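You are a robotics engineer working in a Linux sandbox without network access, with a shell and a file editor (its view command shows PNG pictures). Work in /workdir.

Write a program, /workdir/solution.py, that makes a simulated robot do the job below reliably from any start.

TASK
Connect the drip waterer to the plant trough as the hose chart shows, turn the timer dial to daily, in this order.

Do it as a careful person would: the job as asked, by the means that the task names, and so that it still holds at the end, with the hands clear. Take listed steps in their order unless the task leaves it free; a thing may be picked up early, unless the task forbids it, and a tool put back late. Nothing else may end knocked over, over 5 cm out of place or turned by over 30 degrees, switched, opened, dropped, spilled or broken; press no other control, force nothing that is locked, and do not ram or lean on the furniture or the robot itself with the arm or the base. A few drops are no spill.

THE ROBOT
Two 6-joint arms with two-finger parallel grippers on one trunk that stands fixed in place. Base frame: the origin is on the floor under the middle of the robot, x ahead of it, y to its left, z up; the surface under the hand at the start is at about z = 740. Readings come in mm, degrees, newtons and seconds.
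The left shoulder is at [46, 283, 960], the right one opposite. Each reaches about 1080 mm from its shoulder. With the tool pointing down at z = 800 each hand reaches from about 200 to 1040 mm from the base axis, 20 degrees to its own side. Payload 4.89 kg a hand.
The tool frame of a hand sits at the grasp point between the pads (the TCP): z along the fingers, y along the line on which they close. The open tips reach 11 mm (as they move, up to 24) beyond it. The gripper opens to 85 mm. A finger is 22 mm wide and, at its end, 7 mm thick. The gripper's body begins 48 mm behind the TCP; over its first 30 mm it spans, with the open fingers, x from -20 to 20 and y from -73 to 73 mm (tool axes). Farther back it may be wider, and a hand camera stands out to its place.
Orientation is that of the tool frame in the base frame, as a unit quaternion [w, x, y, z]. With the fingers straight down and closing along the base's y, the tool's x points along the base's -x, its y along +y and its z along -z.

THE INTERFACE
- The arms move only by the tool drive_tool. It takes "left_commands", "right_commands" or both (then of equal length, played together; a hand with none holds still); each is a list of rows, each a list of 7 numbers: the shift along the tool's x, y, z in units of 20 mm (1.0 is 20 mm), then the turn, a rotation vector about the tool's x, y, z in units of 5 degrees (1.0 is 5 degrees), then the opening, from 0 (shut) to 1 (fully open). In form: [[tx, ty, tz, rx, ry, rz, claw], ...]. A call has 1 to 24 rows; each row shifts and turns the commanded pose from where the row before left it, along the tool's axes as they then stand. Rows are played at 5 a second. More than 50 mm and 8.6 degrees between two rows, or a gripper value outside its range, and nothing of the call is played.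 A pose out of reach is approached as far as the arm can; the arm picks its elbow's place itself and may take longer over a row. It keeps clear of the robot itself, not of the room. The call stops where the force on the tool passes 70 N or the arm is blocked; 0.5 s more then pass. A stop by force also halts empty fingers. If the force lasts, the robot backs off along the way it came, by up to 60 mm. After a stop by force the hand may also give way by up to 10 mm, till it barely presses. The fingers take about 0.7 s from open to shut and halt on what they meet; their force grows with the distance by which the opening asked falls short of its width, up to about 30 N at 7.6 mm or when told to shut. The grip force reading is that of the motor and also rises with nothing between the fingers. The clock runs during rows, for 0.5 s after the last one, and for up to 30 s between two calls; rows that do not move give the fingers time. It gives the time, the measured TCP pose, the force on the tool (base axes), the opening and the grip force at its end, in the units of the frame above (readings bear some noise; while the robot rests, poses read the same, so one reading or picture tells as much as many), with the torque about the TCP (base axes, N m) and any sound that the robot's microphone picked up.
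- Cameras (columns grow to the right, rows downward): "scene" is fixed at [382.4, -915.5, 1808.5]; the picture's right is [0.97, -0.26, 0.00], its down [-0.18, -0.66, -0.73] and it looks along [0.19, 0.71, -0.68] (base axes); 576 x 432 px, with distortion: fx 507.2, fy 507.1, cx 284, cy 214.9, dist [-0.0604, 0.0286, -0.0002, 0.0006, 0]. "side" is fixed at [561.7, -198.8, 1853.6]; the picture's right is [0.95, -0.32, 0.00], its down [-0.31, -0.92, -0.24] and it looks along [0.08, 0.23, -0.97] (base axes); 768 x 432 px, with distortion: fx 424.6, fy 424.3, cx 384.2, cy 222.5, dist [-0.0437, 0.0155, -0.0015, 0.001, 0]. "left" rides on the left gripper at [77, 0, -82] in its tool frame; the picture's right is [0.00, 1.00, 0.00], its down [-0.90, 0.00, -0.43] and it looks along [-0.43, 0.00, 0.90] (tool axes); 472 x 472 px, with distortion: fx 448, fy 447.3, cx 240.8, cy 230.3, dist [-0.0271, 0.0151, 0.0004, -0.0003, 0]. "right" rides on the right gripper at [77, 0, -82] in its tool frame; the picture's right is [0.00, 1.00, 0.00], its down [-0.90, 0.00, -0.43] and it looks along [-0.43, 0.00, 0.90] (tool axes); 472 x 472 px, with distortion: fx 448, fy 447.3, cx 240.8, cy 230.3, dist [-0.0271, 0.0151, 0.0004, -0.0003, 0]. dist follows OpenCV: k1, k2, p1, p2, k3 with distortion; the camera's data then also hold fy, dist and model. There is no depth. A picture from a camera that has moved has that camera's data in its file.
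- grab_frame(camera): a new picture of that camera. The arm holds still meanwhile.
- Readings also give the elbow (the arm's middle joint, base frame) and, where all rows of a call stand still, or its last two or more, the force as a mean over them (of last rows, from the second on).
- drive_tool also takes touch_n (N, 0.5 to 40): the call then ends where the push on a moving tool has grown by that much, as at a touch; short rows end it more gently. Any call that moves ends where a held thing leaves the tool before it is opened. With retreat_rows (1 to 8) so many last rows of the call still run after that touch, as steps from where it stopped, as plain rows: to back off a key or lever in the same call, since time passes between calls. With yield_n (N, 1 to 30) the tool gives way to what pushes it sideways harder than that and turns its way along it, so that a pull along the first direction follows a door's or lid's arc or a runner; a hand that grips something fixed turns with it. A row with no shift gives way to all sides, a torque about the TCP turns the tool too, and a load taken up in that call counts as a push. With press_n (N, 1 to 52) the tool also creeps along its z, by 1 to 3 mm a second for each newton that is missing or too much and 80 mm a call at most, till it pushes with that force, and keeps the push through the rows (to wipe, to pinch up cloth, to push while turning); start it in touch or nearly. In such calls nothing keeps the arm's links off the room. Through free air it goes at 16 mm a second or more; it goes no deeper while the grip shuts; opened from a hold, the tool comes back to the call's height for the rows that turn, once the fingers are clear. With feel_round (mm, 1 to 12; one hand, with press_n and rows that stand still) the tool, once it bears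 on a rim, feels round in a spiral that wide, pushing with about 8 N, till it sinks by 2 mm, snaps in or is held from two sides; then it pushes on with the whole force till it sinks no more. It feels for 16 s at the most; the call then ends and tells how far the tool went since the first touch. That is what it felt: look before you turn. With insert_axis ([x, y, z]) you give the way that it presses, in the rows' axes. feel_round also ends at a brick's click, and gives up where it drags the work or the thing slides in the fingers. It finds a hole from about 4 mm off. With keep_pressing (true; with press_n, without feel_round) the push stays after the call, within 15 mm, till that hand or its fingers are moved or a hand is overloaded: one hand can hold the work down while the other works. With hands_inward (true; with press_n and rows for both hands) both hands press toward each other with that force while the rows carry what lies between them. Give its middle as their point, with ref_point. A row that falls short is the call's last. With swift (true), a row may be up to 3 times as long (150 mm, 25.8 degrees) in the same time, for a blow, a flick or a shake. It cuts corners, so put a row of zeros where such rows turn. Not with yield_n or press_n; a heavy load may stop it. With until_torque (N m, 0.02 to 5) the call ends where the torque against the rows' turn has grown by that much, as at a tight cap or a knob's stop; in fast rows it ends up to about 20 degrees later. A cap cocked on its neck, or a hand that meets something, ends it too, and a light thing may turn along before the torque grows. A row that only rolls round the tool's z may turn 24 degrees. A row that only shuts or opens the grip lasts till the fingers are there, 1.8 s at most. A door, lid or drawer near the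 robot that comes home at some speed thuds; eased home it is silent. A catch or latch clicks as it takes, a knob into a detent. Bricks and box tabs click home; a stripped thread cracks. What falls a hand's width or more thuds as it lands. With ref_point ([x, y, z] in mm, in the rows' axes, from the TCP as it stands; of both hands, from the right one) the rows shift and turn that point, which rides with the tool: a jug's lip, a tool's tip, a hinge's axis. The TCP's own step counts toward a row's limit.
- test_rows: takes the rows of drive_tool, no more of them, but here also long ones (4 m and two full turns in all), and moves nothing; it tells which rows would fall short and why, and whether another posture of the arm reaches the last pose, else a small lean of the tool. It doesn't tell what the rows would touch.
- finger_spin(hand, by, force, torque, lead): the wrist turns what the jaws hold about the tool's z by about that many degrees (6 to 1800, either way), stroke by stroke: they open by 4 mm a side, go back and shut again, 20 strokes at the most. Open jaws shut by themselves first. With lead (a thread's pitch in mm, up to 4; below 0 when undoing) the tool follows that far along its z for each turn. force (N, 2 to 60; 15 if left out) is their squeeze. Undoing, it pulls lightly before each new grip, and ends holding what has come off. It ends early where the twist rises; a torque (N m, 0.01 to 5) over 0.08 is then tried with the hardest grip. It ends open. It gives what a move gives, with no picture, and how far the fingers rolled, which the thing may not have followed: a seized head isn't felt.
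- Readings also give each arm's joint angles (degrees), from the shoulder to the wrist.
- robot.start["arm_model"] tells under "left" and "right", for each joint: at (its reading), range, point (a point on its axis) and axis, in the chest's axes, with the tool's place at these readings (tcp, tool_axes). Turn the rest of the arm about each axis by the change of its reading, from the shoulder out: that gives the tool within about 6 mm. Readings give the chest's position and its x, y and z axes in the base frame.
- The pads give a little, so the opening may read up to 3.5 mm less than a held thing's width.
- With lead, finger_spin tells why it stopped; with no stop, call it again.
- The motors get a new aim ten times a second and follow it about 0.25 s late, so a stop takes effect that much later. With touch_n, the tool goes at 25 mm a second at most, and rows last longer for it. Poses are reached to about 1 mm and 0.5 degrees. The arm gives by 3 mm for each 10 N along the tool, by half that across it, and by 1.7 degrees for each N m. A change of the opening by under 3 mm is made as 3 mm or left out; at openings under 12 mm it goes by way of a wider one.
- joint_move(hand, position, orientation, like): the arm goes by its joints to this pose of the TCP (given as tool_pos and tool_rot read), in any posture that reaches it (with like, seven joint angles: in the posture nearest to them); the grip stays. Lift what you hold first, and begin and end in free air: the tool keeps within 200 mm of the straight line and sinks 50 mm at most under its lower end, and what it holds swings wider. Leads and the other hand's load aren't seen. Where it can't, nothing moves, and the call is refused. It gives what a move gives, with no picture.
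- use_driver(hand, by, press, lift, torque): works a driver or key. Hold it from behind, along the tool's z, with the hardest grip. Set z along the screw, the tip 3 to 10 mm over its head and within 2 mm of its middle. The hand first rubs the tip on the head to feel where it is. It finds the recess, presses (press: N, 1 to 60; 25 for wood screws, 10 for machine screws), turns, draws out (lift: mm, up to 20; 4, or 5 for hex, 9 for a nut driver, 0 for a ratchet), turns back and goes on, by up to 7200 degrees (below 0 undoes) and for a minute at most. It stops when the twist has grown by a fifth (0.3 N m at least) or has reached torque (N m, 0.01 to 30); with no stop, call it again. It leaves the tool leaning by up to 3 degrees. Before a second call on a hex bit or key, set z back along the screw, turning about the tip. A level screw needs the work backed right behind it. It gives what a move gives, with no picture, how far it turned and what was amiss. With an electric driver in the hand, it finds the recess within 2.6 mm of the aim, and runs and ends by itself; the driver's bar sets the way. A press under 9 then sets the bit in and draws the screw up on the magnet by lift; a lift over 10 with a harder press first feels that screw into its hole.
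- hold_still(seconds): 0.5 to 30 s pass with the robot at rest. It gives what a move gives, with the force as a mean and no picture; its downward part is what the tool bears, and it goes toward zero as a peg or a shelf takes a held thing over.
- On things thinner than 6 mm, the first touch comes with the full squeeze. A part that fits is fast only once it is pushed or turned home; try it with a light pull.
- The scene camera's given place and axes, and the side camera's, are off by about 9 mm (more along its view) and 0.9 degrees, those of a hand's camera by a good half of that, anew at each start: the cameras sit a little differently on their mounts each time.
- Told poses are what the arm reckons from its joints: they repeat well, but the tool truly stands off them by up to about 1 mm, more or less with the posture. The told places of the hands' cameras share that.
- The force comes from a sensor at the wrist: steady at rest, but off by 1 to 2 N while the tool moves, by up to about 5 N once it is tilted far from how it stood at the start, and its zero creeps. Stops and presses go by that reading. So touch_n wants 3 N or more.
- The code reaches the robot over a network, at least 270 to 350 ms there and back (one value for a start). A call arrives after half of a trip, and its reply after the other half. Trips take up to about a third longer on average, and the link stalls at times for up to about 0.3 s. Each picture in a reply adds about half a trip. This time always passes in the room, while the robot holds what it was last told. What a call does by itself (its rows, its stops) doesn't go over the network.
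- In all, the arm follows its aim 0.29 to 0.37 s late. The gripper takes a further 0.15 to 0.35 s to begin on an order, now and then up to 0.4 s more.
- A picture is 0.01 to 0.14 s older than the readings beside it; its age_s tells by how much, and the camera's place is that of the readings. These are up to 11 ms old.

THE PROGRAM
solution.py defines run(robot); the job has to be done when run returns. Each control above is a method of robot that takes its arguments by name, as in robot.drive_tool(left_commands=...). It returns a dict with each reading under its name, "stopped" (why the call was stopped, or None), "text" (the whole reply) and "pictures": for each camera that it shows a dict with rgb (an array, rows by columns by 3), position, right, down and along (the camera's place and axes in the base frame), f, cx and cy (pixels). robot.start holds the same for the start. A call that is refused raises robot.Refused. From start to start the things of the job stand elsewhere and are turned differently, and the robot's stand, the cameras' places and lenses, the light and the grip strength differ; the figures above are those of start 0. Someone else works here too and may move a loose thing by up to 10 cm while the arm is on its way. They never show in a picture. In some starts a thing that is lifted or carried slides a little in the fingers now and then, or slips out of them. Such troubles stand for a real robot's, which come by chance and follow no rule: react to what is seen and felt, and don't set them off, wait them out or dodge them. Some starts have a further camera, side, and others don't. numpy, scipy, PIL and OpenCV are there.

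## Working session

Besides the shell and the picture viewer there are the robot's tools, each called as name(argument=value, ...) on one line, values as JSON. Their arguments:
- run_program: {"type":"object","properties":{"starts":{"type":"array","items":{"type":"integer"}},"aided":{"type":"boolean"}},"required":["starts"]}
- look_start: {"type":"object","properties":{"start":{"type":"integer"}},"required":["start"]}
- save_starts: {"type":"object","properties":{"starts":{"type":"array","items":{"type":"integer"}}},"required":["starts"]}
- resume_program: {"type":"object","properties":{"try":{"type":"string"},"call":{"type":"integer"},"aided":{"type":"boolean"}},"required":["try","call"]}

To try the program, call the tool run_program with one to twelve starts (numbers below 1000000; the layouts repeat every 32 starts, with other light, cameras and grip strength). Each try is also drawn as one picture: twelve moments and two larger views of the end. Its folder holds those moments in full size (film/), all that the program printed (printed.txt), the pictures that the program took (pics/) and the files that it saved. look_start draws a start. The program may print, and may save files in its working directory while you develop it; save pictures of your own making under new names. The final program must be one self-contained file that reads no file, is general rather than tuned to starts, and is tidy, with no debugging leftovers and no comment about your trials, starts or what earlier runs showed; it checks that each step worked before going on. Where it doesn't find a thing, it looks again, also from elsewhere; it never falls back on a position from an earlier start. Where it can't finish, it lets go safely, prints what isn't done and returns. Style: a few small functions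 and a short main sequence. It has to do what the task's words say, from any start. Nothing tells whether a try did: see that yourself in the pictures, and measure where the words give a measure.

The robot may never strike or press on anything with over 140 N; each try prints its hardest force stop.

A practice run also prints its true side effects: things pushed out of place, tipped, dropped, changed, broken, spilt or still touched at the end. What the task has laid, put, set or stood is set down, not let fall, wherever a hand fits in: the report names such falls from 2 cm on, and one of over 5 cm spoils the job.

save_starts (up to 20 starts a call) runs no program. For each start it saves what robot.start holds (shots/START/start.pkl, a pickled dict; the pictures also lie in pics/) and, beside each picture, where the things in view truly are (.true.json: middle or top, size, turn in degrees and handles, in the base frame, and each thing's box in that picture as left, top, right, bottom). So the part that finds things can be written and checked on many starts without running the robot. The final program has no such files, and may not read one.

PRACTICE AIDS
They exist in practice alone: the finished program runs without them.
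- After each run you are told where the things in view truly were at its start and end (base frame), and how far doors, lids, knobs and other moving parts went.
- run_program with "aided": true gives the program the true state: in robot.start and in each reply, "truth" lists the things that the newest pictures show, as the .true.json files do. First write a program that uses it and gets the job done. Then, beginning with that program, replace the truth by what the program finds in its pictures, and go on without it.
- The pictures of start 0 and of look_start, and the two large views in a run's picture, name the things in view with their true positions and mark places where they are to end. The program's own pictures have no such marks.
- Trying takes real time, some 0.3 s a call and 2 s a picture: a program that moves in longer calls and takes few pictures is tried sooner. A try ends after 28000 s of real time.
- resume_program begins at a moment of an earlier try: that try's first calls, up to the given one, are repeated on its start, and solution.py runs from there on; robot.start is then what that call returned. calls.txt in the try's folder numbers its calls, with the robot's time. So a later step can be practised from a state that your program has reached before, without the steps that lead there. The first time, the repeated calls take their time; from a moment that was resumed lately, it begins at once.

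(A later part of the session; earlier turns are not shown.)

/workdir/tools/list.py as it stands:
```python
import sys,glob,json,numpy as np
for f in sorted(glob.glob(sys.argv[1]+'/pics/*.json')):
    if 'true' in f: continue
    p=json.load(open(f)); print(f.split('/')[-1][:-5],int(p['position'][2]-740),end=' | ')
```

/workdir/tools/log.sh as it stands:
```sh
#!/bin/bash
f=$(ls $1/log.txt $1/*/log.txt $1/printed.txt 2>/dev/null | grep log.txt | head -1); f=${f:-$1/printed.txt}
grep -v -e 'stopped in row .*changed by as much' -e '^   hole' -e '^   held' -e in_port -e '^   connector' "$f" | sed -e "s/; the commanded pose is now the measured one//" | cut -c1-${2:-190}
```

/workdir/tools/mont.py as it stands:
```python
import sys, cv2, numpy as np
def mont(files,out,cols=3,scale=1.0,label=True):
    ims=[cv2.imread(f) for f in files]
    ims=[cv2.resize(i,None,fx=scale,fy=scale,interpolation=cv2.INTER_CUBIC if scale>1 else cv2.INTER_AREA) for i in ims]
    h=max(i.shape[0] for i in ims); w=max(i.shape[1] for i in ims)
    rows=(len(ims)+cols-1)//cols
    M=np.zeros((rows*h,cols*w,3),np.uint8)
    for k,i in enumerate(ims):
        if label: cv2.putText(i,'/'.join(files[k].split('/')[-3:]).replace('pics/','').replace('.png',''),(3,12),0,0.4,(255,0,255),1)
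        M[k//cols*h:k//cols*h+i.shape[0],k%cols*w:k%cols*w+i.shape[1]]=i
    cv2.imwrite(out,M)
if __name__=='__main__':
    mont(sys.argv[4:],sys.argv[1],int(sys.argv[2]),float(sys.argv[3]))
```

run_program(starts=[1025,1046,1049,1027,1028,1031,1033,1034,1036,1037,1039,1041])

```text
start 1025: the program ran to its end; ended at 741 s after 315 calls; force stops 0; side effects: none; picture: runs/034_start1025/film.png
truly, at the start (base frame, mm): yellow hose middle [572.0, 119.0, 744.0]; yellow connector middle [404.0, 354.0, 747.0], turned 26.0 degrees; yellow connector middle [726.0, -126.0, 747.0], turned 11.0 degrees; red hose middle [547.0, 19.0, 744.0]; red connector middle [335.0, 214.0, 747.0], turned 40.0 degrees; red connector middle [759.0, -178.0, 747.0], turned 32.0 degrees; blue hose middle [610.0, 63.0, 753.0]; blue connector middle [368.0, 220.0, 747.0], turned -127.0 degrees; blue connector middle [845.0, -102.0, 747.0], turned 52.0 degrees; timer dial middle [571.0, 307.0, 879.0], turned to 0.0 degrees (shut 0.0, open 180.0); drip waterer middle [598.0, 307.0, 805.0], turned -27.0 degrees; hose chart middle [843.0, 408.0, 873.0], turned -48.0 degrees
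truly, at the end (base frame, mm): yellow hose middle [608.0, 45.0, 759.0]; yellow connector middle [513.0, 276.0, 778.0], turned -148.0 degrees; yellow connector middle [828.0, -22.0, 778.0], turned 120.0 degrees; red hose middle [538.0, 63.0, 758.0]; red connector middle [568.0, 248.0, 778.0], turned -132.0 degrees; red connector middle [686.0, 104.0, 778.0], turned 82.0 degrees; blue hose middle [631.0, 6.0, 756.0]; blue connector middle [624.0, 220.0, 778.0], turned 155.0 degrees; blue connector middle [757.0, 41.0, 778.0], turned 105.0 degrees; timer dial middle [571.0, 307.0, 879.0], turned to 89.9 degrees (shut 0.0, open 180.0); drip waterer middle [598.0, 307.0, 805.0], turned -27.0 degrees; hose chart middle [843.0, 408.0, 873.0], turned -48.0 degrees; plant trough middle [801.0, 90.0, 815.0], turned -42.0 degrees
truly, parts that move: timer dial turns from 0 (shut) to 180 (open) degrees: 0 at the start, 0 to 89.9 on the way, 89.9 at the end; kit box lid flap turns from 90 (shut) to 0 (open) degrees: 0 at the start, 0 to 0 on the way, 0 at the end; kit box lid turns from 90 (shut) to 0 (open) degrees: 0 at the start, 0 to 0 on the way, 0 at the end; kit box right lid wing turns from 90 (shut) to 0 (open) degrees: 0 at the start, 0 to 0 on the way, 0 at the end; kit box left lid wing turns from 90 (shut) to 0 (open) degrees: 0 at the start, 0 to 0 on the way, 0 at the end; kit box right back ear turns from 90 (shut) to 0 (open) degrees: 0 at the start, 0 to 0 on the way, 0 at the end
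Done: the three hoses are connected and the timer is at daily.

start 1046: the program ran to its end; ended at 787 s after 325 calls; force stops 0; side effects: none; picture: runs/034_start1046/film.png
truly, at the start (base frame, mm): yellow hose middle [591.0, 43.0, 745.0]; yellow connector middle [425.0, 278.0, 747.0], turned 29.0 degrees; yellow connector middle [713.0, -214.0, 748.0], turned 106.0 degrees; red hose middle [693.0, -109.0, 745.0]; red connector middle [500.0, 97.0, 748.0], turned 166.0 degrees; red connector middle [905.0, -303.0, 747.0], turned 33.0 degrees; blue hose middle [587.0, -12.0, 744.0]; blue connector middle [348.0, 147.0, 747.0], turned 51.0 degrees; blue connector middle [825.0, -175.0, 747.0], turned 40.0 degrees; timer dial middle [601.0, 205.0, 879.0], turned to 0.0 degrees (shut 0.0, open 180.0); drip waterer middle [628.0, 208.0, 805.0], turned -22.0 degrees
truly, at the end (base frame, mm): yellow hose middle [615.0, -63.0, 759.0]; yellow connector middle [546.0, 168.0, 778.0], turned -179.0 degrees; yellow connector middle [838.0, -126.0, 778.0], turned 122.0 degrees; red hose middle [592.0, -28.0, 758.0]; red connector middle [603.0, 146.0, 778.0], turned -52.0 degrees; red connector middle [737.0, 34.0, 778.0], turned 10.0 degrees; blue hose middle [625.0, -63.0, 761.0]; blue connector middle [660.0, 123.0, 778.0], turned 158.0 degrees; blue connector middle [787.0, -46.0, 778.0], turned 125.0 degrees; timer dial middle [601.0, 205.0, 879.0], turned to 89.4 degrees (shut 0.0, open 180.0); drip waterer middle [628.0, 208.0, 805.0], turned -22.0 degrees; hose chart middle [888.0, 276.0, 873.0], turned -44.0 degrees; plant trough middle [844.0, -11.0, 815.0], turned -58.0 degrees
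truly, parts that move: timer dial turns from 0 (shut) to 180 (open) degrees: 0 at the start, 0 to 89.4 on the way, 89.4 at the end; kit box lid flap turns from 90 (shut) to 0 (open) degrees: 0 at the start, 0 to 0 on the way, 0 at the end; kit box lid turns from 90 (shut) to 0 (open) degrees: 0 at the start, 0 to 0 on the way, 0 at the end; kit box left lid wing turns from 90 (shut) to 0 (open) degrees: 0 at the start, 0 to 0 on the way, 0 at the end; kit box right lid wing turns from 90 (shut) to 0 (open) degrees: 0 at the start, 0 to 0 on the way, 0 at the end; kit box back wall turns from 90 (shut) to 0 (open) degrees: -0 at the start, -0 to -0 on the way, -0 at the end; kit box left back ear turns from 90 (shut) to 0 (open) degrees: 0 at the start, 0 to 0 on the way, 0 at the end
Done: the three hoses are connected and the timer is at daily.

start 1049: the program ran to its end; ended at 594 s after 257 calls; force stops 0; side effects: none; picture: runs/034_start1049/film.png
truly, at the start (base frame, mm): yellow hose middle [430.0, -302.0, 744.0]; yellow connector middle [472.0, -16.0, 747.0], turned -19.0 degrees; yellow connector middle [389.0, -587.0, 747.0], turned -16.0 degrees; red hose middle [386.0, -361.0, 744.0]; red connector middle [431.0, -76.0, 747.0], turned -13.0 degrees; red connector middle [342.0, -646.0, 747.0], turned -16.0 degrees; blue hose middle [480.0, -449.0, 744.0]; blue connector middle [481.0, -161.0, 747.0], turned -12.0 degrees; blue connector middle [489.0, -737.0, 747.0], turned -9.0 degrees; timer dial middle [603.0, -207.0, 879.0], turned to 0.0 degrees (shut 0.0, open 180.0); plant trough middle [566.0, -511.0, 815.0], turned -91.0 degrees
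truly, at the end (base frame, mm): yellow hose middle [422.0, -388.0, 760.0]; yellow connector middle [546.0, -174.0, 778.0], turned 98.0 degrees; yellow connector middle [498.0, -604.0, 778.0], turned 83.0 degrees; red hose middle [385.0, -311.0, 757.0]; red connector middle [552.0, -235.0, 778.0], turned -138.0 degrees; red connector middle [502.0, -414.0, 778.0], turned -70.0 degrees; blue hose middle [387.0, -399.0, 757.0]; blue connector middle [557.0, -297.0, 778.0], turned 96.0 degrees; blue connector middle [500.0, -509.0, 778.0], turned 125.0 degrees; timer dial middle [603.0, -207.0, 879.0], turned to 89.8 degrees (shut 0.0, open 180.0); drip waterer middle [618.0, -229.0, 805.0], turned -85.0 degrees; hose chart middle [797.0, -375.0, 873.0], turned -89.0 degrees; plant trough middle [567.0, -511.0, 815.0], turned -91.0 degrees
truly, parts that move: timer dial turns from 0 (shut) to 180 (open) degrees: 0 at the start, 0 to 89.8 on the way, 89.8 at the end; kit box lid flap turns from 90 (shut) to 0 (open) degrees: 0 at the start, 0 to 0 on the way, 0 at the end; kit box left lid wing turns from 90 (shut) to 0 (open) degrees: 0 at the start, 0 to 0 on the way, 0 at the end; kit box lid turns from 90 (shut) to 0 (open) degrees: 0 at the start, 0 to 0 on the way, 0 at the end; kit box right lid wing turns from 90 (shut) to 0 (open) degrees: 0 at the start, 0 to 0 on the way, 0 at the end
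Done: the three hoses are connected and the timer is at daily.

start 1027: the program ran to its end; ended at 941 s after 452 calls; force stops 0; side effects: none; picture: runs/034_start1027/film.png
truly, at the start (base frame, mm): yellow hose middle [402.0, -383.0, 746.0]; yellow connector middle [318.0, -107.0, 748.0], turned 109.0 degrees; yellow connector middle [469.0, -664.0, 747.0], turned -4.0 degrees; red hose middle [333.0, -304.0, 744.0]; red connector middle [360.0, -17.0, 747.0], turned -13.0 degrees; red connector middle [314.0, -592.0, 747.0], turned -15.0 degrees; blue hose middle [406.0, -340.0, 744.0]; blue connector middle [419.0, -52.0, 747.0], turned -7.0 degrees; blue connector middle [394.0, -627.0, 747.0], turned -8.0 degrees; timer dial middle [533.0, -140.0, 879.0], turned to 0.0 degrees (shut 0.0, open 180.0)
truly, at the end (base frame, mm): yellow hose middle [409.0, -360.0, 762.0]; yellow connector middle [472.0, -119.0, 778.0], turned -179.0 degrees; yellow connector middle [530.0, -565.0, 778.0], turned 89.0 degrees; red hose middle [355.0, -299.0, 759.0]; red connector middle [488.0, -178.0, 778.0], turned -165.0 degrees; red connector middle [499.0, -378.0, 778.0], turned -115.0 degrees; blue hose middle [370.0, -337.0, 758.0]; blue connector middle [505.0, -237.0, 778.0], turned -84.0 degrees; blue connector middle [514.0, -471.0, 778.0], turned -56.0 degrees; timer dial middle [533.0, -140.0, 879.0], turned to 89.9 degrees (shut 0.0, open 180.0); drip waterer middle [552.0, -160.0, 805.0], turned -74.0 degrees; hose chart middle [786.0, -331.0, 873.0], turned -93.0 degrees; plant trough middle [580.0, -460.0, 815.0], turned -81.0 degrees
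truly, parts that move: timer dial turns from 0 (shut) to 180 (open) degrees: 0 at the start, 0 to 89.9 on the way, 89.9 at the end; kit box right lid wing turns from 90 (shut) to 0 (open) degrees: 0 at the start, 0 to 0 on the way, 0 at the end; kit box lid turns from 90 (shut) to 0 (open) degrees: 0 at the start, 0 to 0 on the way, 0 at the end; kit box back wall turns from 90 (shut) to 0 (open) degrees: -0 at the start, -0 to -0 on the way, -0 at the end; kit box right back ear turns from 90 (shut) to 0 (open) degrees: 0 at the start, 0 to 0 on the way, 0 at the end; kit box lid flap turns from 90 (shut) to 0 (open) degrees: 0 at the start, 0 to 0 on the way, 0 at the end
Trying again: the fingers came down on something.
Trying again: the yellow hose can't be taken anywhere.
Done: the three hoses are connected and the timer is at daily.

start 1028: the program ran to its end; ended at 625 s after 269 calls; force stops 0; side effects: none; picture: runs/034_start1028/film.png
truly, at the start (base frame, mm): yellow hose middle [468.0, -358.0, 745.0]; yellow connector middle [403.0, -77.0, 747.0], turned 4.0 degrees; yellow connector middle [553.0, -634.0, 748.0], turned 112.0 degrees; red hose middle [328.0, -334.0, 744.0]; red connector middle [346.0, -46.0, 747.0], turned -8.0 degrees; red connector middle [311.0, -622.0, 747.0], turned -11.0 degrees; blue hose middle [513.0, -432.0, 744.0]; blue connector middle [514.0, -142.0, 747.0], turned -11.0 degrees; blue connector middle [508.0, -720.0, 747.0], turned -21.0 degrees; timer dial middle [622.0, -182.0, 879.0], turned to 0.0 degrees (shut 0.0, open 180.0); drip waterer middle [636.0, -205.0, 805.0], turned -86.0 degrees
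truly, at the end (base frame, mm): yellow hose middle [467.0, -371.0, 757.0]; yellow connector middle [565.0, -149.0, 778.0], turned -169.0 degrees; yellow connector middle [563.0, -590.0, 778.0], turned 81.0 degrees; red hose middle [432.0, -299.0, 759.0]; red connector middle [570.0, -210.0, 778.0], turned -115.0 degrees; red connector middle [581.0, -401.0, 778.0], turned 18.0 degrees; blue hose middle [433.0, -393.0, 757.0]; blue connector middle [575.0, -272.0, 778.0], turned -91.0 degrees; blue connector middle [572.0, -496.0, 778.0], turned -83.0 degrees; timer dial middle [622.0, -182.0, 879.0], turned to 90.1 degrees (shut 0.0, open 180.0); drip waterer middle [636.0, -205.0, 805.0], turned -86.0 degrees; plant trough middle [639.0, -502.0, 815.0], turned -95.0 degrees; hose chart middle [839.0, -471.0, 873.0], turned -92.0 degrees
truly, parts that move: timer dial turns from 0 (shut) to 180 (open) degrees: 0 at the start, 0 to 90.1 on the way, 90.1 at the end; kit box lid flap turns from 90 (shut) to 0 (open) degrees: 0 at the start, 0 to 0 on the way, 0 at the end; kit box right lid wing turns from 90 (shut) to 0 (open) degrees: 0 at the start, 0 to 0 on the way, 0 at the end; kit box lid turns from 90 (shut) to 0 (open) degrees: 0 at the start, 0 to 0 on the way, 0 at the end; kit box left lid wing turns from 90 (shut) to 0 (open) degrees: 0 at the start, 0 to 0 on the way, 0 at the end
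Trying again: the right hand fell short.
Done: the three hoses are connected and the timer is at daily.

start 1031: the program ran to its end; ended at 726 s after 329 calls; force stops 0; side effects: none; picture: runs/034_start1031/film.png
truly, at the start (base frame, mm): yellow hose middle [573.0, 103.0, 744.0]; yellow connector middle [360.0, 295.0, 747.0], turned 31.0 degrees; yellow connector middle [782.0, -92.0, 747.0], turned 35.0 degrees; red hose middle [627.0, 7.0, 745.0]; red connector middle [490.0, 258.0, 748.0], turned 101.0 degrees; red connector middle [798.0, -226.0, 747.0], turned 23.0 degrees; blue hose middle [769.0, 77.0, 744.0]; blue connector middle [588.0, 301.0, 747.0], turned 33.0 degrees; blue connector middle [951.0, -147.0, 747.0], turned 30.0 degrees; timer dial middle [683.0, 337.0, 879.0], turned to 0.0 degrees (shut 0.0, open 180.0); drip waterer middle [709.0, 327.0, 805.0], turned -50.0 degrees
truly, at the end (base frame, mm): yellow hose middle [710.0, 112.0, 765.0]; yellow connector middle [618.0, 332.0, 778.0], turned -124.0 degrees; yellow connector middle [945.0, 37.0, 778.0], turned 68.0 degrees; red hose middle [636.0, 132.0, 759.0]; red connector middle [657.0, 285.0, 778.0], turned -51.0 degrees; red connector middle [819.0, 178.0, 778.0], turned 102.0 degrees; blue hose middle [733.0, 56.0, 767.0]; blue connector middle [697.0, 237.0, 778.0], turned -51.0 degrees; blue connector middle [882.0, 107.0, 778.0], turned -48.0 degrees; timer dial middle [683.0, 337.0, 879.0], turned to 90.1 degrees (shut 0.0, open 180.0); drip waterer middle [709.0, 327.0, 805.0], turned -50.0 degrees; hose chart middle [987.0, 351.0, 873.0], turned -45.0 degrees; plant trough middle [932.0, 151.0, 815.0], turned -48.0 degrees
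truly, parts that move: timer dial turns from 0 (shut) to 180 (open) degrees: 0 at the start, 0 to 90.1 on the way, 90.1 at the end; kit box lid flap turns from 90 (shut) to 0 (open) degrees: 0 at the start, 0 to 0 on the way, 0 at the end; kit box left lid wing turns from 90 (shut) to 0 (open) degrees: 0 at the start, 0 to 0 on the way, 0 at the end; kit box lid turns from 90 (shut) to 0 (open) degrees: 0 at the start, 0 to 0 on the way, 0 at the end; kit box right lid wing turns from 90 (shut) to 0 (open) degrees: 0 at the start, 0 to 0 on the way, 0 at the end
Done: the three hoses are connected and the timer is at daily.

start 1033: the program ran to its end; ended at 833 s after 342 calls; force stops 0; side effects: none; picture: runs/034_start1033/film.png
truly, at the start (base frame, mm): yellow hose middle [614.0, -22.0, 745.0]; yellow connector middle [414.0, 185.0, 747.0], turned 38.0 degrees; yellow connector middle [791.0, -247.0, 748.0], turned 121.0 degrees; red hose middle [764.0, -168.0, 744.0]; red connector middle [520.0, -15.0, 747.0], turned 52.0 degrees; red connector middle [1009.0, -321.0, 747.0], turned 48.0 degrees; blue hose middle [637.0, 22.0, 744.0]; blue connector middle [444.0, 237.0, 747.0], turned 33.0 degrees; blue connector middle [838.0, -185.0, 747.0], turned 29.0 degrees; timer dial middle [672.0, 182.0, 879.0], turned to 0.0 degrees (shut 0.0, open 180.0); drip waterer middle [699.0, 177.0, 805.0], turned -39.0 degrees
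truly, at the end (base frame, mm): yellow hose middle [636.0, -85.0, 759.0]; yellow connector middle [609.0, 160.0, 778.0], turned -171.0 degrees; yellow connector middle [837.0, -187.0, 777.0], turned -10.0 degrees; red hose middle [591.0, -29.0, 759.0]; red connector middle [659.0, 123.0, 778.0], turned 160.0 degrees; red connector middle [760.0, -14.0, 778.0], turned 84.0 degrees; blue hose middle [660.0, -111.0, 759.0]; blue connector middle [708.0, 85.0, 778.0], turned -44.0 degrees; blue connector middle [799.0, -101.0, 778.0], turned 155.0 degrees; timer dial middle [673.0, 180.0, 879.0], turned to 90.1 degrees (shut 0.0, open 180.0); drip waterer middle [699.0, 176.0, 805.0], turned -37.0 degrees; hose chart middle [952.0, 226.0, 873.0], turned -49.0 degrees; plant trough middle [860.0, -73.0, 815.0], turned -66.0 degrees
truly, parts that move: timer dial turns from 0 (shut) to 180 (open) degrees: 0 at the start, 0 to 90.1 on the way, 90.1 at the end; kit box lid flap turns from 90 (shut) to 0 (open) degrees: 0 at the start, 0 to 0 on the way, 0 at the end; kit box left lid wing turns from 90 (shut) to 0 (open) degrees: 0 at the start, 0 to 0 on the way, 0 at the end; kit box lid turns from 90 (shut) to 0 (open) degrees: 0 at the start, 0 to 0 on the way, 0 at the end; kit box right lid wing turns from 90 (shut) to 0 (open) degrees: 0 at the start, 0 to 0 on the way, 0 at the end
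Trying again: stopped in row 8 (right hand): the force on the tool changed by as much as was asked; the commanded pose now lies on the row's line, as far along as the tool got.
While letting go: stopped in row 2 (right hand): the held thing left the tool; the commanded pose is now the measured one.
Done: the three hoses are connected and the timer is at daily.

start 1034: the program ran to its end; ended at 1426 s after 642 calls; force stops 0; side effects: none; picture: runs/034_start1034/film.png
truly, at the start (base frame, mm): yellow hose middle [616.0, -56.0, 744.0]; yellow connector middle [669.0, 227.0, 747.0], turned -17.0 degrees; yellow connector middle [563.0, -340.0, 747.0], turned -17.0 degrees; red hose middle [526.0, 36.0, 745.0]; red connector middle [537.0, 324.0, 747.0], turned -162.0 degrees; red connector middle [497.0, -251.0, 747.0], turned -45.0 degrees; blue hose middle [512.0, 113.0, 747.0]; blue connector middle [447.0, 393.0, 748.0], turned -167.0 degrees; blue connector middle [552.0, -172.0, 748.0], turned 72.0 degrees; timer dial middle [739.0, 249.0, 879.0], turned to 0.0 degrees (shut 0.0, open 180.0)
truly, at the end (base frame, mm): yellow hose middle [563.0, 69.0, 759.0]; yellow connector middle [685.0, 286.0, 778.0], turned -110.0 degrees; yellow connector middle [629.0, -156.0, 778.0], turned 72.0 degrees; red hose middle [524.0, 140.0, 757.0]; red connector middle [685.0, 225.0, 778.0], turned 128.0 degrees; red connector middle [647.0, 32.0, 778.0], turned 84.0 degrees; blue hose middle [521.0, 54.0, 757.0]; blue connector middle [685.0, 163.0, 778.0], turned -124.0 degrees; blue connector middle [638.0, -62.0, 778.0], turned -95.0 degrees; timer dial middle [739.0, 249.0, 879.0], turned to 89.8 degrees (shut 0.0, open 180.0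); drip waterer middle [752.0, 225.0, 805.0], turned -90.0 degrees; hose chart middle [938.0, 47.0, 873.0], turned -91.0 degrees; plant trough middle [705.0, -68.0, 815.0], turned -95.0 degrees
truly, parts that move: timer dial turns from 0 (shut) to 180 (open) degrees: 0 at the start, 0 to 89.8 on the way, 89.8 at the end; kit box lid flap turns from 90 (shut) to 0 (open) degrees: 0 at the start, 0 to 0 on the way, 0 at the end; kit box left lid wing turns from 90 (shut) to 0 (open) degrees: 0 at the start, 0 to 0 on the way, 0 at the end; kit box lid turns from 90 (shut) to 0 (open) degrees: 0 at the start, 0 to 0 on the way, 0 at the end; kit box right lid wing turns from 90 (shut) to 0 (open) degrees: 0 at the start, 0 to 0 on the way, 0 at the end
Trying again: the red hose does not lie free where it was seen.
Trying again: the red hose is not where it was seen.
Trying again: the red hose is not where it was seen.
Trying again: the red hose does not lie free where it was seen.
Trying again: the red hose is not where it was seen.
Trying again: the red hose does not lie free where it was seen.
Trying again: the red hose does not lie free where it was seen.
Trying again: the red hose is not where it was seen.
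Trying again: the red hose does not lie free where it was seen.
Trying again: the red hose does not lie free where it was seen.
Trying again: the red hose does not lie free where it was seen.
Trying again: the red hose does not lie free where it was seen.
Trying again: the red hose does not lie free where it was seen.
Trying again: stopped in row 16 (left hand): the force on the tool changed by as much as was asked; the commanded pose now lies on the row's line, as far along as the tool got.
Trying again: the blue hose does not lie free where it was seen.
Trying again: the blue hose does not lie free where it was seen.
Trying again: stopped in row 2 (left hand): the held thing left the tool; the commanded pose is now the measured one.
Done: the three hoses are connected and the timer is at daily.

start 1036: the program ran to its end; ended at 666 s after 292 calls; force stops 0; side effects: none; picture: runs/034_start1036/film.png
truly, at the start (base frame, mm): yellow hose middle [395.0, -320.0, 744.0]; yellow connector middle [405.0, -37.0, 747.0], turned -18.0 degrees; yellow connector middle [477.0, -588.0, 748.0], turned 122.0 degrees; red hose middle [328.0, -417.0, 744.0]; red connector middle [337.0, -129.0, 747.0], turned -5.0 degrees; red connector middle [324.0, -706.0, 747.0], turned -5.0 degrees; blue hose middle [446.0, -391.0, 744.0]; blue connector middle [429.0, -103.0, 747.0], turned -4.0 degrees; blue connector middle [463.0, -679.0, 747.0], turned -8.0 degrees; timer dial middle [539.0, -186.0, 879.0], turned to 0.0 degrees (shut 0.0, open 180.0); drip waterer middle [554.0, -209.0, 805.0], turned -85.0 degrees
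truly, at the end (base frame, mm): yellow hose middle [404.0, -389.0, 758.0]; yellow connector middle [482.0, -154.0, 778.0], turned -152.0 degrees; yellow connector middle [500.0, -608.0, 778.0], turned -72.0 degrees; red hose middle [348.0, -319.0, 758.0]; red connector middle [488.0, -215.0, 778.0], turned -159.0 degrees; red connector middle [493.0, -419.0, 778.0], turned -61.0 degrees; blue hose middle [355.0, -408.0, 757.0]; blue connector middle [493.0, -277.0, 778.0], turned -134.0 degrees; blue connector middle [497.0, -513.0, 778.0], turned 66.0 degrees; timer dial middle [539.0, -186.0, 879.0], turned to 89.8 degrees (shut 0.0, open 180.0); drip waterer middle [554.0, -209.0, 805.0], turned -85.0 degrees; plant trough middle [563.0, -511.0, 815.0], turned -88.0 degrees; hose chart middle [797.0, -470.0, 873.0], turned -91.0 degrees
truly, parts that move: timer dial turns from 0 (shut) to 180 (open) degrees: 0 at the start, 0 to 89.8 on the way, 89.8 at the end; kit box lid flap turns from 90 (shut) to 0 (open) degrees: 0 at the start, 0 to 0 on the way, 0 at the end; kit box lid turns from 90 (shut) to 0 (open) degrees: 0 at the start, 0 to 0 on the way, 0 at the end; kit box right lid wing turns from 90 (shut) to 0 (open) degrees: 0 at the start, 0 to 0 on the way, 0 at the end; kit box left lid wing turns from 90 (shut) to 0 (open) degrees: 0 at the start, 0 to 0 on the way, 0 at the end
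Trying again: the left hand fell short.
Trying again: the yellow hose does not lie free where it was seen.
Done: the three hoses are connected and the timer is at daily.

start 1037: the program ran to its end; ended at 729 s after 321 calls; force stops 0; side effects: none; picture: runs/034_start1037/film.png
truly, at the start (base frame, mm): yellow hose middle [456.0, -602.0, 746.0]; yellow connector middle [405.0, -320.0, 747.0], turned -5.0 degrees; yellow connector middle [505.0, -884.0, 747.0], turned -171.0 degrees; red hose middle [357.0, -441.0, 744.0]; red connector middle [381.0, -153.0, 747.0], turned -9.0 degrees; red connector middle [334.0, -728.0, 747.0], turned -12.0 degrees; blue hose middle [476.0, -521.0, 745.0]; blue connector middle [446.0, -234.0, 747.0], turned -167.0 degrees; blue connector middle [521.0, -805.0, 748.0], turned 33.0 degrees; timer dial middle [561.0, -339.0, 879.0], turned to 0.0 degrees (shut 0.0, open 180.0); drip waterer middle [572.0, -364.0, 805.0], turned -95.0 degrees
truly, at the end (base frame, mm): yellow hose middle [427.0, -519.0, 758.0]; yellow connector middle [511.0, -297.0, 778.0], turned 128.0 degrees; yellow connector middle [523.0, -743.0, 778.0], turned 76.0 degrees; red hose middle [378.0, -455.0, 759.0]; red connector middle [505.0, -358.0, 778.0], turned 175.0 degrees; red connector middle [536.0, -554.0, 778.0], turned 62.0 degrees; blue hose middle [375.0, -523.0, 758.0]; blue connector middle [500.0, -419.0, 778.0], turned -97.0 degrees; blue connector middle [529.0, -648.0, 778.0], turned -81.0 degrees; timer dial middle [561.0, -339.0, 879.0], turned to 90.8 degrees (shut 0.0, open 180.0); drip waterer middle [572.0, -364.0, 805.0], turned -95.0 degrees; plant trough middle [596.0, -653.0, 815.0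], turned -94.0 degrees; hose chart middle [831.0, -622.0, 873.0], turned -91.0 degrees
truly, parts that move: timer dial turns from 0 (shut) to 180 (open) degrees: 0 at the start, 0 to 90.8 on the way, 90.8 at the end; kit box lid flap turns from 90 (shut) to 0 (open) degrees: 0 at the start, 0 to 0 on the way, 0 at the end; kit box right lid wing turns from 90 (shut) to 0 (open) degrees: 0 at the start, 0 to 0 on the way, 0 at the end; kit box lid turns from 90 (shut) to 0 (open) degrees: 0 at the start, 0 to 0 on the way, 0 at the end; kit box left lid wing turns from 90 (shut) to 0 (open) degrees: 0 at the start, 0 to 0 on the way, 0 at the end
Trying again: stopped in row 15 (right hand): the force on the tool changed by as much as was asked; the commanded pose now lies on the row's line, as far along as the tool got.
Done: the three hoses are connected and the timer is at daily.

start 1039: the program ran to its end; ended at 653 s after 287 calls; force stops 0; side effects: none; picture: runs/034_start1039/film.png
truly, at the start (base frame, mm): yellow hose middle [683.0, 16.0, 744.0]; yellow connector middle [491.0, 230.0, 747.0], turned 38.0 degrees; yellow connector middle [850.0, -216.0, 747.0], turned 18.0 degrees; red hose middle [779.0, -100.0, 745.0]; red connector middle [517.0, 5.0, 747.0], turned 65.0 degrees; red connector middle [988.0, -286.0, 747.0], turned -130.0 degrees; blue hose middle [707.0, -63.0, 744.0]; blue connector middle [533.0, 166.0, 747.0], turned 21.0 degrees; blue connector middle [889.0, -288.0, 747.0], turned 27.0 degrees; timer dial middle [674.0, 195.0, 879.0], turned to 0.0 degrees (shut 0.0, open 180.0); drip waterer middle [701.0, 191.0, 805.0], turned -36.0 degrees
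truly, at the end (base frame, mm): yellow hose middle [686.0, -50.0, 757.0]; yellow connector middle [612.0, 174.0, 778.0], turned -160.0 degrees; yellow connector middle [917.0, -126.0, 778.0], turned 49.0 degrees; red hose middle [645.0, -14.0, 762.0]; red connector middle [661.0, 137.0, 778.0], turned -66.0 degrees; red connector middle [824.0, 40.0, 778.0], turned 110.0 degrees; blue hose middle [682.0, -53.0, 757.0]; blue connector middle [711.0, 100.0, 778.0], turned 148.0 degrees; blue connector middle [871.0, -44.0, 778.0], turned -10.0 degrees; timer dial middle [674.0, 195.0, 879.0], turned to 89.6 degrees (shut 0.0, open 180.0); drip waterer middle [701.0, 191.0, 805.0], turned -36.0 degrees; hose chart middle [1020.0, 220.0, 873.0], turned -41.0 degrees; plant trough middle [929.0, -11.0, 815.0], turned -61.0 degrees
truly, parts that move: timer dial turns from 0 (shut) to 180 (open) degrees: 0 at the start, 0 to 89.6 on the way, 89.6 at the end; kit box lid flap turns from 90 (shut) to 0 (open) degrees: 0 at the start, 0 to 0 on the way, 0 at the end; kit box lid turns from 90 (shut) to 0 (open) degrees: 0 at the start, 0 to 0 on the way, 0 at the end; kit box right lid wing turns from 90 (shut) to 0 (open) degrees: 0 at the start, 0 to 0 on the way, 0 at the end; kit box left lid wing turns from 90 (shut) to 0 (open) degrees: 0 at the start, 0 to 0 on the way, 0 at the end
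Done: the three hoses are connected and the timer is at daily.

start 1041: the program ran to its end; ended at 673 s after 312 calls; force stops 0; side effects: none; picture: runs/034_start1041/film.png
truly, at the start (base frame, mm): yellow hose middle [801.0, 2.0, 744.0]; yellow connector middle [595.0, 204.0, 747.0], turned 39.0 degrees; yellow connector middle [1007.0, -200.0, 747.0], turned 39.0 degrees; red hose middle [551.0, -32.0, 744.0]; red connector middle [345.0, 169.0, 747.0], turned 41.0 degrees; red connector middle [757.0, -234.0, 747.0], turned 39.0 degrees; blue hose middle [696.0, 18.0, 744.0]; blue connector middle [509.0, 238.0, 747.0], turned 34.0 degrees; blue connector middle [884.0, -201.0, 747.0], turned 31.0 degrees; timer dial middle [664.0, 243.0, 879.0], turned to 0.0 degrees (shut 0.0, open 180.0); drip waterer middle [690.0, 237.0, 805.0], turned -41.0 degrees
truly, at the end (base frame, mm): yellow hose middle [690.0, 3.0, 762.0]; yellow connector middle [600.0, 227.0, 778.0], turned 33.0 degrees; yellow connector middle [927.0, -74.0, 778.0], turned -131.0 degrees; red hose middle [629.0, 25.0, 760.0]; red connector middle [646.0, 187.0, 778.0], turned -176.0 degrees; red connector middle [808.0, 73.0, 778.0], turned 106.0 degrees; blue hose middle [717.0, -45.0, 760.0]; blue connector middle [693.0, 146.0, 778.0], turned -169.0 degrees; blue connector middle [868.0, -1.0, 778.0], turned 163.0 degrees; timer dial middle [664.0, 243.0, 879.0], turned to 89.6 degrees (shut 0.0, open 180.0); drip waterer middle [690.0, 237.0, 805.0], turned -41.0 degrees; hose chart middle [902.0, 342.0, 873.0], turned -46.0 degrees; plant trough middle [919.0, 41.0, 815.0], turned -51.0 degrees
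truly, parts that move: timer dial turns from 0 (shut) to 180 (open) degrees: 0 at the start, 0 to 89.7 on the way, 89.6 at the end; kit box lid flap turns from 90 (shut) to 0 (open) degrees: 0 at the start, 0 to 0 on the way, 0 at the end; kit box left lid wing turns from 90 (shut) to 0 (open) degrees: 0 at the start, 0 to 0 on the way, 0 at the end; kit box lid turns from 90 (shut) to 0 (open) degrees: 0 at the start, 0 to 0 on the way, 0 at the end; kit box right lid wing turns from 90 (shut) to 0 (open) degrees: 0 at the start, 0 to 0 on the way, 0 at the end
Done: the three hoses are connected and the timer is at daily.
```

```bash
cd /workdir && for s in 1028 1036 1033; do echo == $s; bash tools/log.sh runs/034_start$s 210 | grep -B5 -A3 -E "^Trying again: (the .* fell|stopped)" | head -24; done; echo; cat runs/034*/log.txt | grep FEEL | awk '{print $2}' | sort -n | uniq -c | tr '\n' ';'; cat runs/034*/log.txt | grep PUSH | grep -v snap
```

```text
== 1028
   PLUG yellow right goal [-90.  62.  51.] [15.  0.]
   close look [-0.4 -1.4  0.  -0.1  0.   0. ] room 8.0
   pinch: touched -0.2
   FEEL 0.8 [-2.8  0.2  0.5]
   PUSH yellow waterer 0 19 tilt [15.   0.1] snap [11.8 -0.   0. ] [-19.6  -1.2   3.1]
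Trying again: the right hand fell short.
SURVEY waterer {'yellow', 'blue'} 372.6
   locate waterer [ 580.  -209.2    4.2   -1.8] moved [ 0.9  0.2 -0. ] 1.0 549
   order {'red': 132}
== 1036
   PLUG red left goal [-90.  -0.  51.] [15.  0.]
   close look [-0.5 -0.5  0.  -0.4  0.   0. ] room 0.9
   pinch: touched -0.2
   FEEL 0.4 [-0.4 -0.7  0.9]
   PUSH red waterer 0 19 tilt [14.5 -0.4] snap [11.9 -0.5  0.3] [-17.7   1.2   2.6]
Trying again: the left hand fell short.
SURVEY waterer {'red', 'blue'} 380.2
   locate waterer [ 498.5 -212.1    5.    -0.9] moved [-0.5  1.  -0.1] 1.0 467
   order {'yellow': 112}
== 1033

      1 -3.1;      1 -0.5;      1 -0.3;      1 -0.2;      2 -0.0;      1 0.0;      5 0.1;      4 0.2;      4 0.3;      5 0.4;      3 0.5;      5 0.6;      3 0.7;      8 0.8;      3 0.9;     10 1.0;      5 1.1;      5 1.2;      1 1.3;      2 1.4;      1 1.5;      1 1.6;      1 1.8;   PUSH yellow trough 0 19 tilt [15.5 -0. ] None [-3.1 -0.2 -0.9] [-1.6 -0.8  0.2]
```

```bash
cd /workdir && grep -E "SHIFT|PLUG|Trying|close hose|SCRAMBLE|CALIB|^SURVEY" runs/034_start1034/log.txt | cut -c1-150 | sed -n 1,100p | grep -v "^SURVEY" | cut -c1-140
```

```text
CALIB left [  2.87   2.09  -0.85   0.1   -0.53   0.13 696.17 223.99  -0.38] was [692.3 219.1  -0.5] 12 rms 0.085
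CALIB right [ -0.26   1.22   3.38   0.47   0.08  -0.38 649.94 -63.05  -5.1 ] was [644.6 -60.   -4.7] 12 rms 0.21
SCRAMBLE waterer yellow
   SHIFT yellow left [654. 114. 745. -46.  25.   0.] 112 45   [574.  97. 745. -74.  25.   0.] end [669. 226.  80.] 
   close hose [-1.   0.9  0.   0.   0.   0. ] 1.0 100.0 9.5
SCRAMBLE waterer red
   SHIFT red left [538. 322. 740. -89.   0.   0.] 0 0   [531. 245. 740. -95.   0.   0.] end [538. 322.  91.] 
   close hose [-0.1 -0.1  0.   0.   0.   0. ] -1.0 46.9 89.7
SCRAMBLE trough red
   SHIFT red right [ 501. -323.  740.  -95.    0.    0.] 0 0   [ 402. -295.  740.  -68.    0.    0.] end [ 501. -323.  -95.] 
   close hose [-0.3  0.7  0.   0.   0.   0. ] 0.0 56.8 108.2
SCRAMBLE trough blue
   SHIFT blue right [ 538. -231.  740.  -63.    0.    0.] 0 0   [ 533. -328.  740.  -44.    0.    0.] end [ 538. -231.  -63.] 
   close hose [-1.   0.3  0.   0.   0.   0. ] 1.0 36.3 29.4
   SHIFT yellow left [561. 171. 740. -79.   0.   0.] 40 0   [ 574.  148.  740. -109.    0.    0.] end [555. 210.  97.] 
   close hose [-0.7  0.4  0.   0.   0.   0. ] -0.0 11.3 64.7
   PLUG yellow left goal [-90.  62.  51.] [15.  0.]
   PLUG blue left goal [-90. -62.  51.] [15.  0.]
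   SHIFT red left [539. 636. 740.  80.   0.   0.] 0 0   [697. 509. 740.  80.   0.   0.] end [539. 636.  80.] 
   close hose [-29.3   2.8   0.    0.    0.    0. ] 0.0 100.0 280.7
Trying again: the red hose does not lie free where it was seen.
   SHIFT red left [531. 595. 740. -97.   0.   0.] 40 0   [ 689.  468.  740. -112.    0.    0.] end [538. 636.  79.] 
Trying again: the red hose is not where it was seen.
   SHIFT red left [ 538.  635.  740. -101.    0.    0.] 0 0   [ 696.  509.  740. -101.    0.    0.] end [538. 635.  79.] 
Trying again: the red hose is not where it was seen.
   SHIFT red left [537. 585. 740.  83.   0.   0.] 0 0   [679. 461. 740.  68.   0.   0.] end [537. 585.  83.] 
   close hose [-27.4   5.1   0.    0.    0.    0. ] -3.0 100.0 238.1
Trying again: the red hose does not lie free where it was seen.
   SHIFT red left [ 507.  517.  740. -105.    0.    0.] 112 0   [ 522.  413.  740. -135.    0.    0.] end [538. 635.  81.] 
Trying again: the red hose is not where it was seen.
   SHIFT red left [523. 540. 740.  80.   0.   0.] 100 0   [523. 439. 740.  50.   0.   0.] end [539. 635.  81.] 
   close hose [-28.7   8.4   0.    0.    0.    0. ] 0.0 100.0 217.7
Trying again: the red hose does not lie free where it was seen.
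   SHIFT red left [538. 635. 745.  80.  25.   0.] 0 0   [696. 508. 745.  65.  25.   0.] end [538. 635.  80.] 
   close hose [-29.3 -21.3   0.    0.    0.    0. ] 0.0 100.0 220.5
Trying again: the red hose does not lie free where it was seen.
   SHIFT red left [526. 560. 745. -99.  25.   0.] 76 0   [ 684.  434.  745. -129.   25.    0.] end [538. 636.  83.] 
Trying again: the red hose is not where it was seen.
   SHIFT red left [532. 549. 745.  80.  25.   0.] 40 0   [689. 423. 745.  65.  25.   0.] end [537. 584.  81.] 
   close hose [-28.1  -6.2   0.    0.    0.    0. ] 1.0 100.0 177.4
Trying again: the red hose does not lie free where it was seen.
   SHIFT red left [538. 635. 745. -98.  25.   0.] 0 0   [ 696.  509.  745. -113.   25.    0.] end [538. 635.  82.] 
   close hose [ -16.2 -453.9    0.     0.     0.     0. ] 3.0 46.9 60.8
Trying again: the red hose does not lie free where it was seen.
   SHIFT red left [506. 513. 740.  75.   0.   0.] 124 0   [522. 409. 740.  45.   0.   0.] end [539. 636.  78.] 
   close hose [-31.8  15.4   0.    0.    0.    0. ] 5.0 100.0 225.7
Trying again: the red hose does not lie free where it was seen.
   SHIFT red left [ 507.  518.  745. -124.   25.    0.] 112 0   [ 523.  414.  745. -154.   25.    0.] end [538. 635.  78.] 
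   close hose [  18.8 -325.7    0.     0.     0.     0. ] -15.0 38.7 25.2
Trying again: the red hose does not lie free where it was seen.
   SHIFT red left [533. 595. 740. 129.   0.   0.] 40 45   [690. 468. 740.  69.   0.   0.] end [539. 636.  82.] 
   close hose [17.2  7.1  0.   0.   0.   0. ] -4.0 100.0 212.4
Trying again: the red hose does not lie free where it was seen.
   SHIFT red left [526. 201. 740.  60.   0.   0.] 376 0  bundled [589.  89. 740.  30.   0.   0.] end [537. 583.  79.] 
   close hose [-0.3  2.2  0.   0.   0.   0. ] 3.0 -12.0 58.0
Trying again: stopped in row 16 (left hand): the force on the tool changed by as much as was asked; the commanded pose now lies on the row's
   SHIFT red left [ 571.  164.  740. -113.    0.    0.] 0 0   [ 552.  146.  740. -113.    0.    0.] end [571. 164.  67.] 
   close hose [-0.1  0.4  0.   0.   0.   0. ] -0.0 18.9 12.4
   PLUG red left goal [-90.  -0.  51.] [15.  0.]
   SHIFT blue right [ 457. -119.  740.   68.    0.    0.] 136 -25   [ 552. -135.  740.   93.    0.    0.] end [ 456. -256.  -87.] 
   close hose [ 0.1 -0.5  0.   0.   0.   0. ] -4.0 -11.9 113.5
Trying again: the blue hose does not lie free where it was seen.
   SHIFT blue right [ 457. -120.  740.  -87.    0.    0.] 136 0   [ 552. -135.  740.  -87.    0.    0.] end [ 456. -256.  -87.] 
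   close hose [-1.7  0.9  0.   0.   0.   0. ] 0.0 -11.9 114.9
Trying again: the blue hose does not lie free where it was seen.
   SHIFT blue right [ 458. -204.  740.   89.    0.    0.] 52 0  bundled [ 506. -212.  740.   89.    0.    0.] end [ 456. -256.  -87.] 
   close hose [-1.8 -0.3  0.   0.   0.   0. ] -1.0 -11.9 107.9
   SHIFT blue right [ 511. -223.  740.  -83.    0.    0.] 40 0  bundled [ 533. -186.  740.  -53.    0.    0.] end [ 516. -262.  -80.] 
   close hose [-2.4  0.2  0.   0.   0.   0. ] -0.0 -11.8 55.6
   SHIFT blue left [449. -58. 740. -85.   0.   0.] 196 0   [459.   1. 740. -70.   0.   0.] end [ 564. -217.  -45.] 
   close hose [-2.3  0.5  0.   0.   0.   0. ] -3.0 4.1 129.7
   SHIFT blue right [ 498. -151.  740.  -70.    0.    0.] 40 0  bundled [ 529. -157.  740.  -55.    0.    0.] end [ 513. -188.  -64.] 
   close hose [-1.9 -0.   0.   0.   0.   0. ] 1.0 -11.8 74.8
```

```bash
cd /workdir && grep -B9 -A6 -E "^Trying again: stopped" runs/034_start1033/log.txt | grep -v -E "in_port|^   connector" | cut -c1-200; echo; grep -B9 -A4 -E "^Trying again: stopped in row 2" runs/034_start1034/log.txt | grep -v -E "in_port|^   connector" | cut -c1-200; python3 tools/list.py runs/034_start1034 | cut -c 300-900
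```

```text
   order {'red': -117, 'blue': -114}
   plan red right [ 909. -302.  743.  -29.   15.    0.] room -3.3 gap 6.5
   SHIFT red right [ 712. -165.  740.  121.    0.    0.] 244 0  bundled [ 687. -184.  740.  106.    0.    0.] end [ 912. -303.  -29.] 
   close hose [-2.2 -2.   0.   0.   0.   0. ] -1.0 -12.0 68.4
   pinch: touched -1.9
   held width 10.1
       631.1 right [ 698.2 -177.6  791.1  111.3   -0.2   -0.4] [ 4.6 -0.1  0.4] ["stopped in row 8 (right hand): the force on the tool changed by as much as was asked; the commanded pose now lies on t
Trying again: stopped in row 8 (right hand): the force on the tool changed by as much as was asked; the commanded pose now lies on the row's line, as far along as the tool got.
       633.7 right [ 700.3 -173.3  790.9  114.5   -0.1    0.4] [ 1.8 -0.6 -0.9] ['stopped in row 2 (right hand): the held thing left the tool; the commanded pose is now the measured one']
While letting go: stopped in row 2 (right hand): the held thing left the tool; the commanded pose is now the measured one.
SURVEY trough {'yellow'} 642.7
   locate trough [808.6 -96.1  24.7   1.4] moved [-31.7   8.6 -12.3] 1.0 440

   order {'red': -200, 'blue': -222, 'yellow': -137}
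   plan red right [ 438. -185.  743.  -92.   15.    0.] room -11.8 gap 128.9
   SHIFT red left [ 438. -188.  740.  -92.    0.    0.] 0 0 high  [ 485. -196.  740.  -92.    0.    0.] end [ 438. -188.  -92.] 
   close hose [-1.3  1.1  0.   0.   0.   0. ] 2.0 -9.4 128.9
   high: got to 7.0
   held width 14.1
       1176.8 left [ 437.  -187.7  763.1  -92.5    0.1   -0.1] [ 0.3  0.  -0.2] ['stopped in row 2 (left hand): the held thing left the tool; the commanded pose is now the measured one']
Trying again: stopped in row 2 (left hand): the held thing left the tool; the commanded pose is now the measured one.
SURVEY trough set() 1182.0
   locate trough [649.6 -61.6  -5.1   1.7] moved [-0.2 -0.1  0. ] 1.0 475
ft 180 | 099_right 458 | 103_right 458 | 107_right 180 | 121_right 458 | 124_right 459 | 129_right 178 | 143_left 458 | 148_left 180 | 160_left 459 | 165_left 161 | 173_left 133 | 175_left 115 | 183_left 459 | 186_left 460 | 191_left 159 | 199_left 132 | 201_left 117 | 209_left 460 | 212_left 459 | 215_left 460 | 220_left 181 | 225_left 458 | 228_left 460 | 231_left 459 | 236_left 180 | 241_left 459 | 244_left 460 | 248_left 459 | 252_left 181 | 257_left 460 | 260_left 459 | 264_left 459 | 268_left 180 | 274_left 459 | 277_left 460 | 280_left 459 | 284_left 182 | 290_left 459 | 293_left 459 | 2
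```

```bash
cd /workdir && grep -E "locate|PUSH|SHIFT|PLUG|^SURVEY|CALIB" runs/034_start1033/log.txt | cut -c1-130 | sed -n 4,70p | grep -v "^SURVEY"; python3 tools/list.py runs/034_start1033 | cut -c 600-1200
```

```text
CALIB right [   3.45   -1.55   -6.18    0.43    0.15    0.38  840.87 -105.91   37.08] was [ 841.4 -109.6   36.6] 12 rms 0.14
   locate waterer [662.2 136.   51.3  -1.5] moved [-0.9  0.7 -0. ] 1.0 615
   SHIFT red right [520. -15. 740. -31.   0.   0.] 0 0   [591. -94. 740. -15.   0.   0.] end [520. -15. 149.] 
   locate waterer [662.2 136.4  51.3  -1.5] moved [ 0.1  0.4 -0. ] 1.0 656
   SHIFT yellow right [413. 184. 740. -45.   0.   0.] 0 0   [398. 134. 740. -64.   0.   0.] end [413. 184. 135.] 
   locate trough [ 840.5 -104.3   37.     1.9] moved [-0.4  1.7 -0.1] 1.0 452
   SHIFT yellow right [ 823. -231.  740.  -47.    0.    0.] 0 0   [ 770. -255.  740.  -23.    0.    0.] end [ 823. -231.  -47.] 
   locate trough [ 840.2 -104.7   36.9    1.9] moved [-0.3 -0.4 -0.1] 1.0 453
   SHIFT blue right [ 803. -147.  745.  -19.   25.    0.] 52 25   [ 762. -182.  745.   -5.   25.    0.] end [ 838. -185.  -42.] 
   locate waterer [662.3 136.2  51.3  -1.5] moved [ 0.1 -0.1  0. ] 1.0 623
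   PLUG blue left goal [-90. -62.  51.] [15.  0.]
   PUSH blue waterer 0 19 tilt [14.3  0.3] snap [11.8 -0.2  0.3] [ -8.1 -12.7   2.9]
   locate waterer [662.1 136.1  51.3  -1.7] moved [-1.1  0.9 -0. ] 1.0 661
   PLUG yellow left goal [-90.  62.  51.] [15.  0.]
   PUSH yellow waterer 0 19 tilt [14.5  0.1] snap [11.9  0.2  0.2] [-9.3 -9.8  2. ]
   locate waterer [662.2 136.3  51.3  -1.5] moved [-1.1  1.   0. ] 1.0 652
   SHIFT red right [ 572. -137.  740.   -3.    0.    0.] 0 0 high  [662. -71. 740. -33.   0.   0.] end [ 572. -137.  177.] 
   locate waterer [662.2 136.1  51.3  -1.5] moved [ 0.  -0.3 -0. ] 1.0 606
   SHIFT red right [ 635. -101.  740.  -23.    0.    0.] 0 0 high  [ 622. -136.  740.  -53.    0.    0.] end [ 635. -101.  157.] 
   locate waterer [662.1 136.1  51.3  -1.8] moved [-0.1  0.  -0. ] 1.0 646
   PLUG red right goal [-90.  -0.  51.] [15.  0.]
   PUSH red waterer 0 19 tilt [15.1  0.1] snap [12.1  0.2  0.8] [-13.6 -15.5   1.9]
   locate waterer [662.3 136.   51.3  -1.7] moved [-2.6  2.9  0. ] 1.0 683
   locate trough [ 840.3 -104.6   37.     1.9] moved [0.1 0.1 0.1] 1.0 453
   SHIFT yellow right [ 781. -262.  740.  123.    0.    0.] 0 0 high  [ 756. -281.  740.  138.    0.    0.] end [ 781. -262.  -57.
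   locate trough [ 840.4 -105.1   37.     1.9] moved [ 0.1 -0.5 -0. ] 1.0 451
   PLUG yellow right goal [-90. -95.  51.] [15. -0.]
   PUSH yellow trough 0 19 tilt [16. -0.] snap [11.9 -0.  -0.4] [-17.5  -8.4   1.6]
   locate trough [ 840.3 -104.7   37.     2. ] moved [-0.7  1.2 -0. ] 1.0 433
   SHIFT red right [ 712. -165.  740.  121.    0.    0.] 244 0  bundled [ 687. -184.  740.  106.    0.    0.] end [ 912. -303.  -2
   locate trough [808.6 -96.1  24.7   1.4] moved [-31.7   8.6 -12.3] 1.0 440
   SHIFT red right [ 879. -309.  740.  -38.    0.    0.] 0 0 high  [ 825. -343.  740.  -38.    0.    0.] end [ 879. -309.  -38.] 
   locate trough [808.9 -96.5  24.8   1.7] moved [ 0.3 -0.4  0.1] 1.0 441
   PLUG red right goal [-90.  95.  51.] [15. -0.]
   PUSH red trough 0 19 tilt [14.4 -0.2] snap [14.5  0.3 -0.3] [ 2.2  2.3 -2.4]
   locate trough [809.1 -95.5  24.2   1.7] moved [ 0.1  2.6 -0.6] 1.0 410
   PLUG blue right goal [-90.  -0.  51.] [15. -0.]
   PUSH blue trough 0 19 tilt [14.4 -0.3] snap [12.2 -0.4  0. ] [-1.7 -1.1 -2.2]
   locate trough [809.2 -95.5  24.2   1.6] moved [-0.3  1.6 -0. ] 1.0 395
   locate waterer [663.9 133.4  52.8  -1.4] moved [ 1.6 -2.6  1.5] 1.0 650
   locate waterer [664.7 132.4  52.9  -0.6] moved [ 0.8 -1.   0.1] 1.0 966
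   locate waterer [664.4 132.4  52.8  -0.1] moved [-0.3 -0.1 -0. ] 1.0 955
7 | 233_right 158 | 240_right 132 | 242_right 114 | 251_left 458 | 256_right 458 | 260_right 179 | 271_right 459 | 275_right 158 | 283_right 132 | 285_right 114 | 292_right 459 | 297_right 178 | 311_right 464 | 315_right 179 | 326_right 459 | 330_right 160 | 339_right 132 | 341_right 115 | 348_right 457 | 352_right 158 | 361_right 132 | 363_right 115 | 370_right 458 | 375_left 460 | 378_left 399 | 388_left 399 | 
```

```bash
cd /workdir && P=runs/034_start1033/pics; Q=runs/034_start1034/pics; python3 tools/mont.py view/a.png 3 1.0 $P/292_right.png $P/297_right.png $P/311_right.png $Q/209_left.png $Q/212_left.png $Q/220_left.png; awk '$2>600 && $2<650' runs/034_start1033/calls.txt | tr '\n' ';'
```

```text
248 600.3 s test_rows;249 603.1 s drive_tool;250 603.4 s grab_frame;251 605.0 s test_rows;252 608.6 s drive_tool;253 614.0 s drive_tool;254 614.3 s grab_frame;255 616.3 s drive_tool;256 619.6 s drive_tool;257 620.8 s drive_tool;258 626.9 s drive_tool;259 631.1 s drive_tool;260 632.2 s drive_tool;261 633.7 s drive_tool;262 638.4 s drive_tool;263 640.1 s drive_tool;264 642.7 s drive_tool;265 643.0 s test_rows;266 646.6 s drive_tool;267 646.9 s grab_frame;268 648.3 s test_rows;
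```

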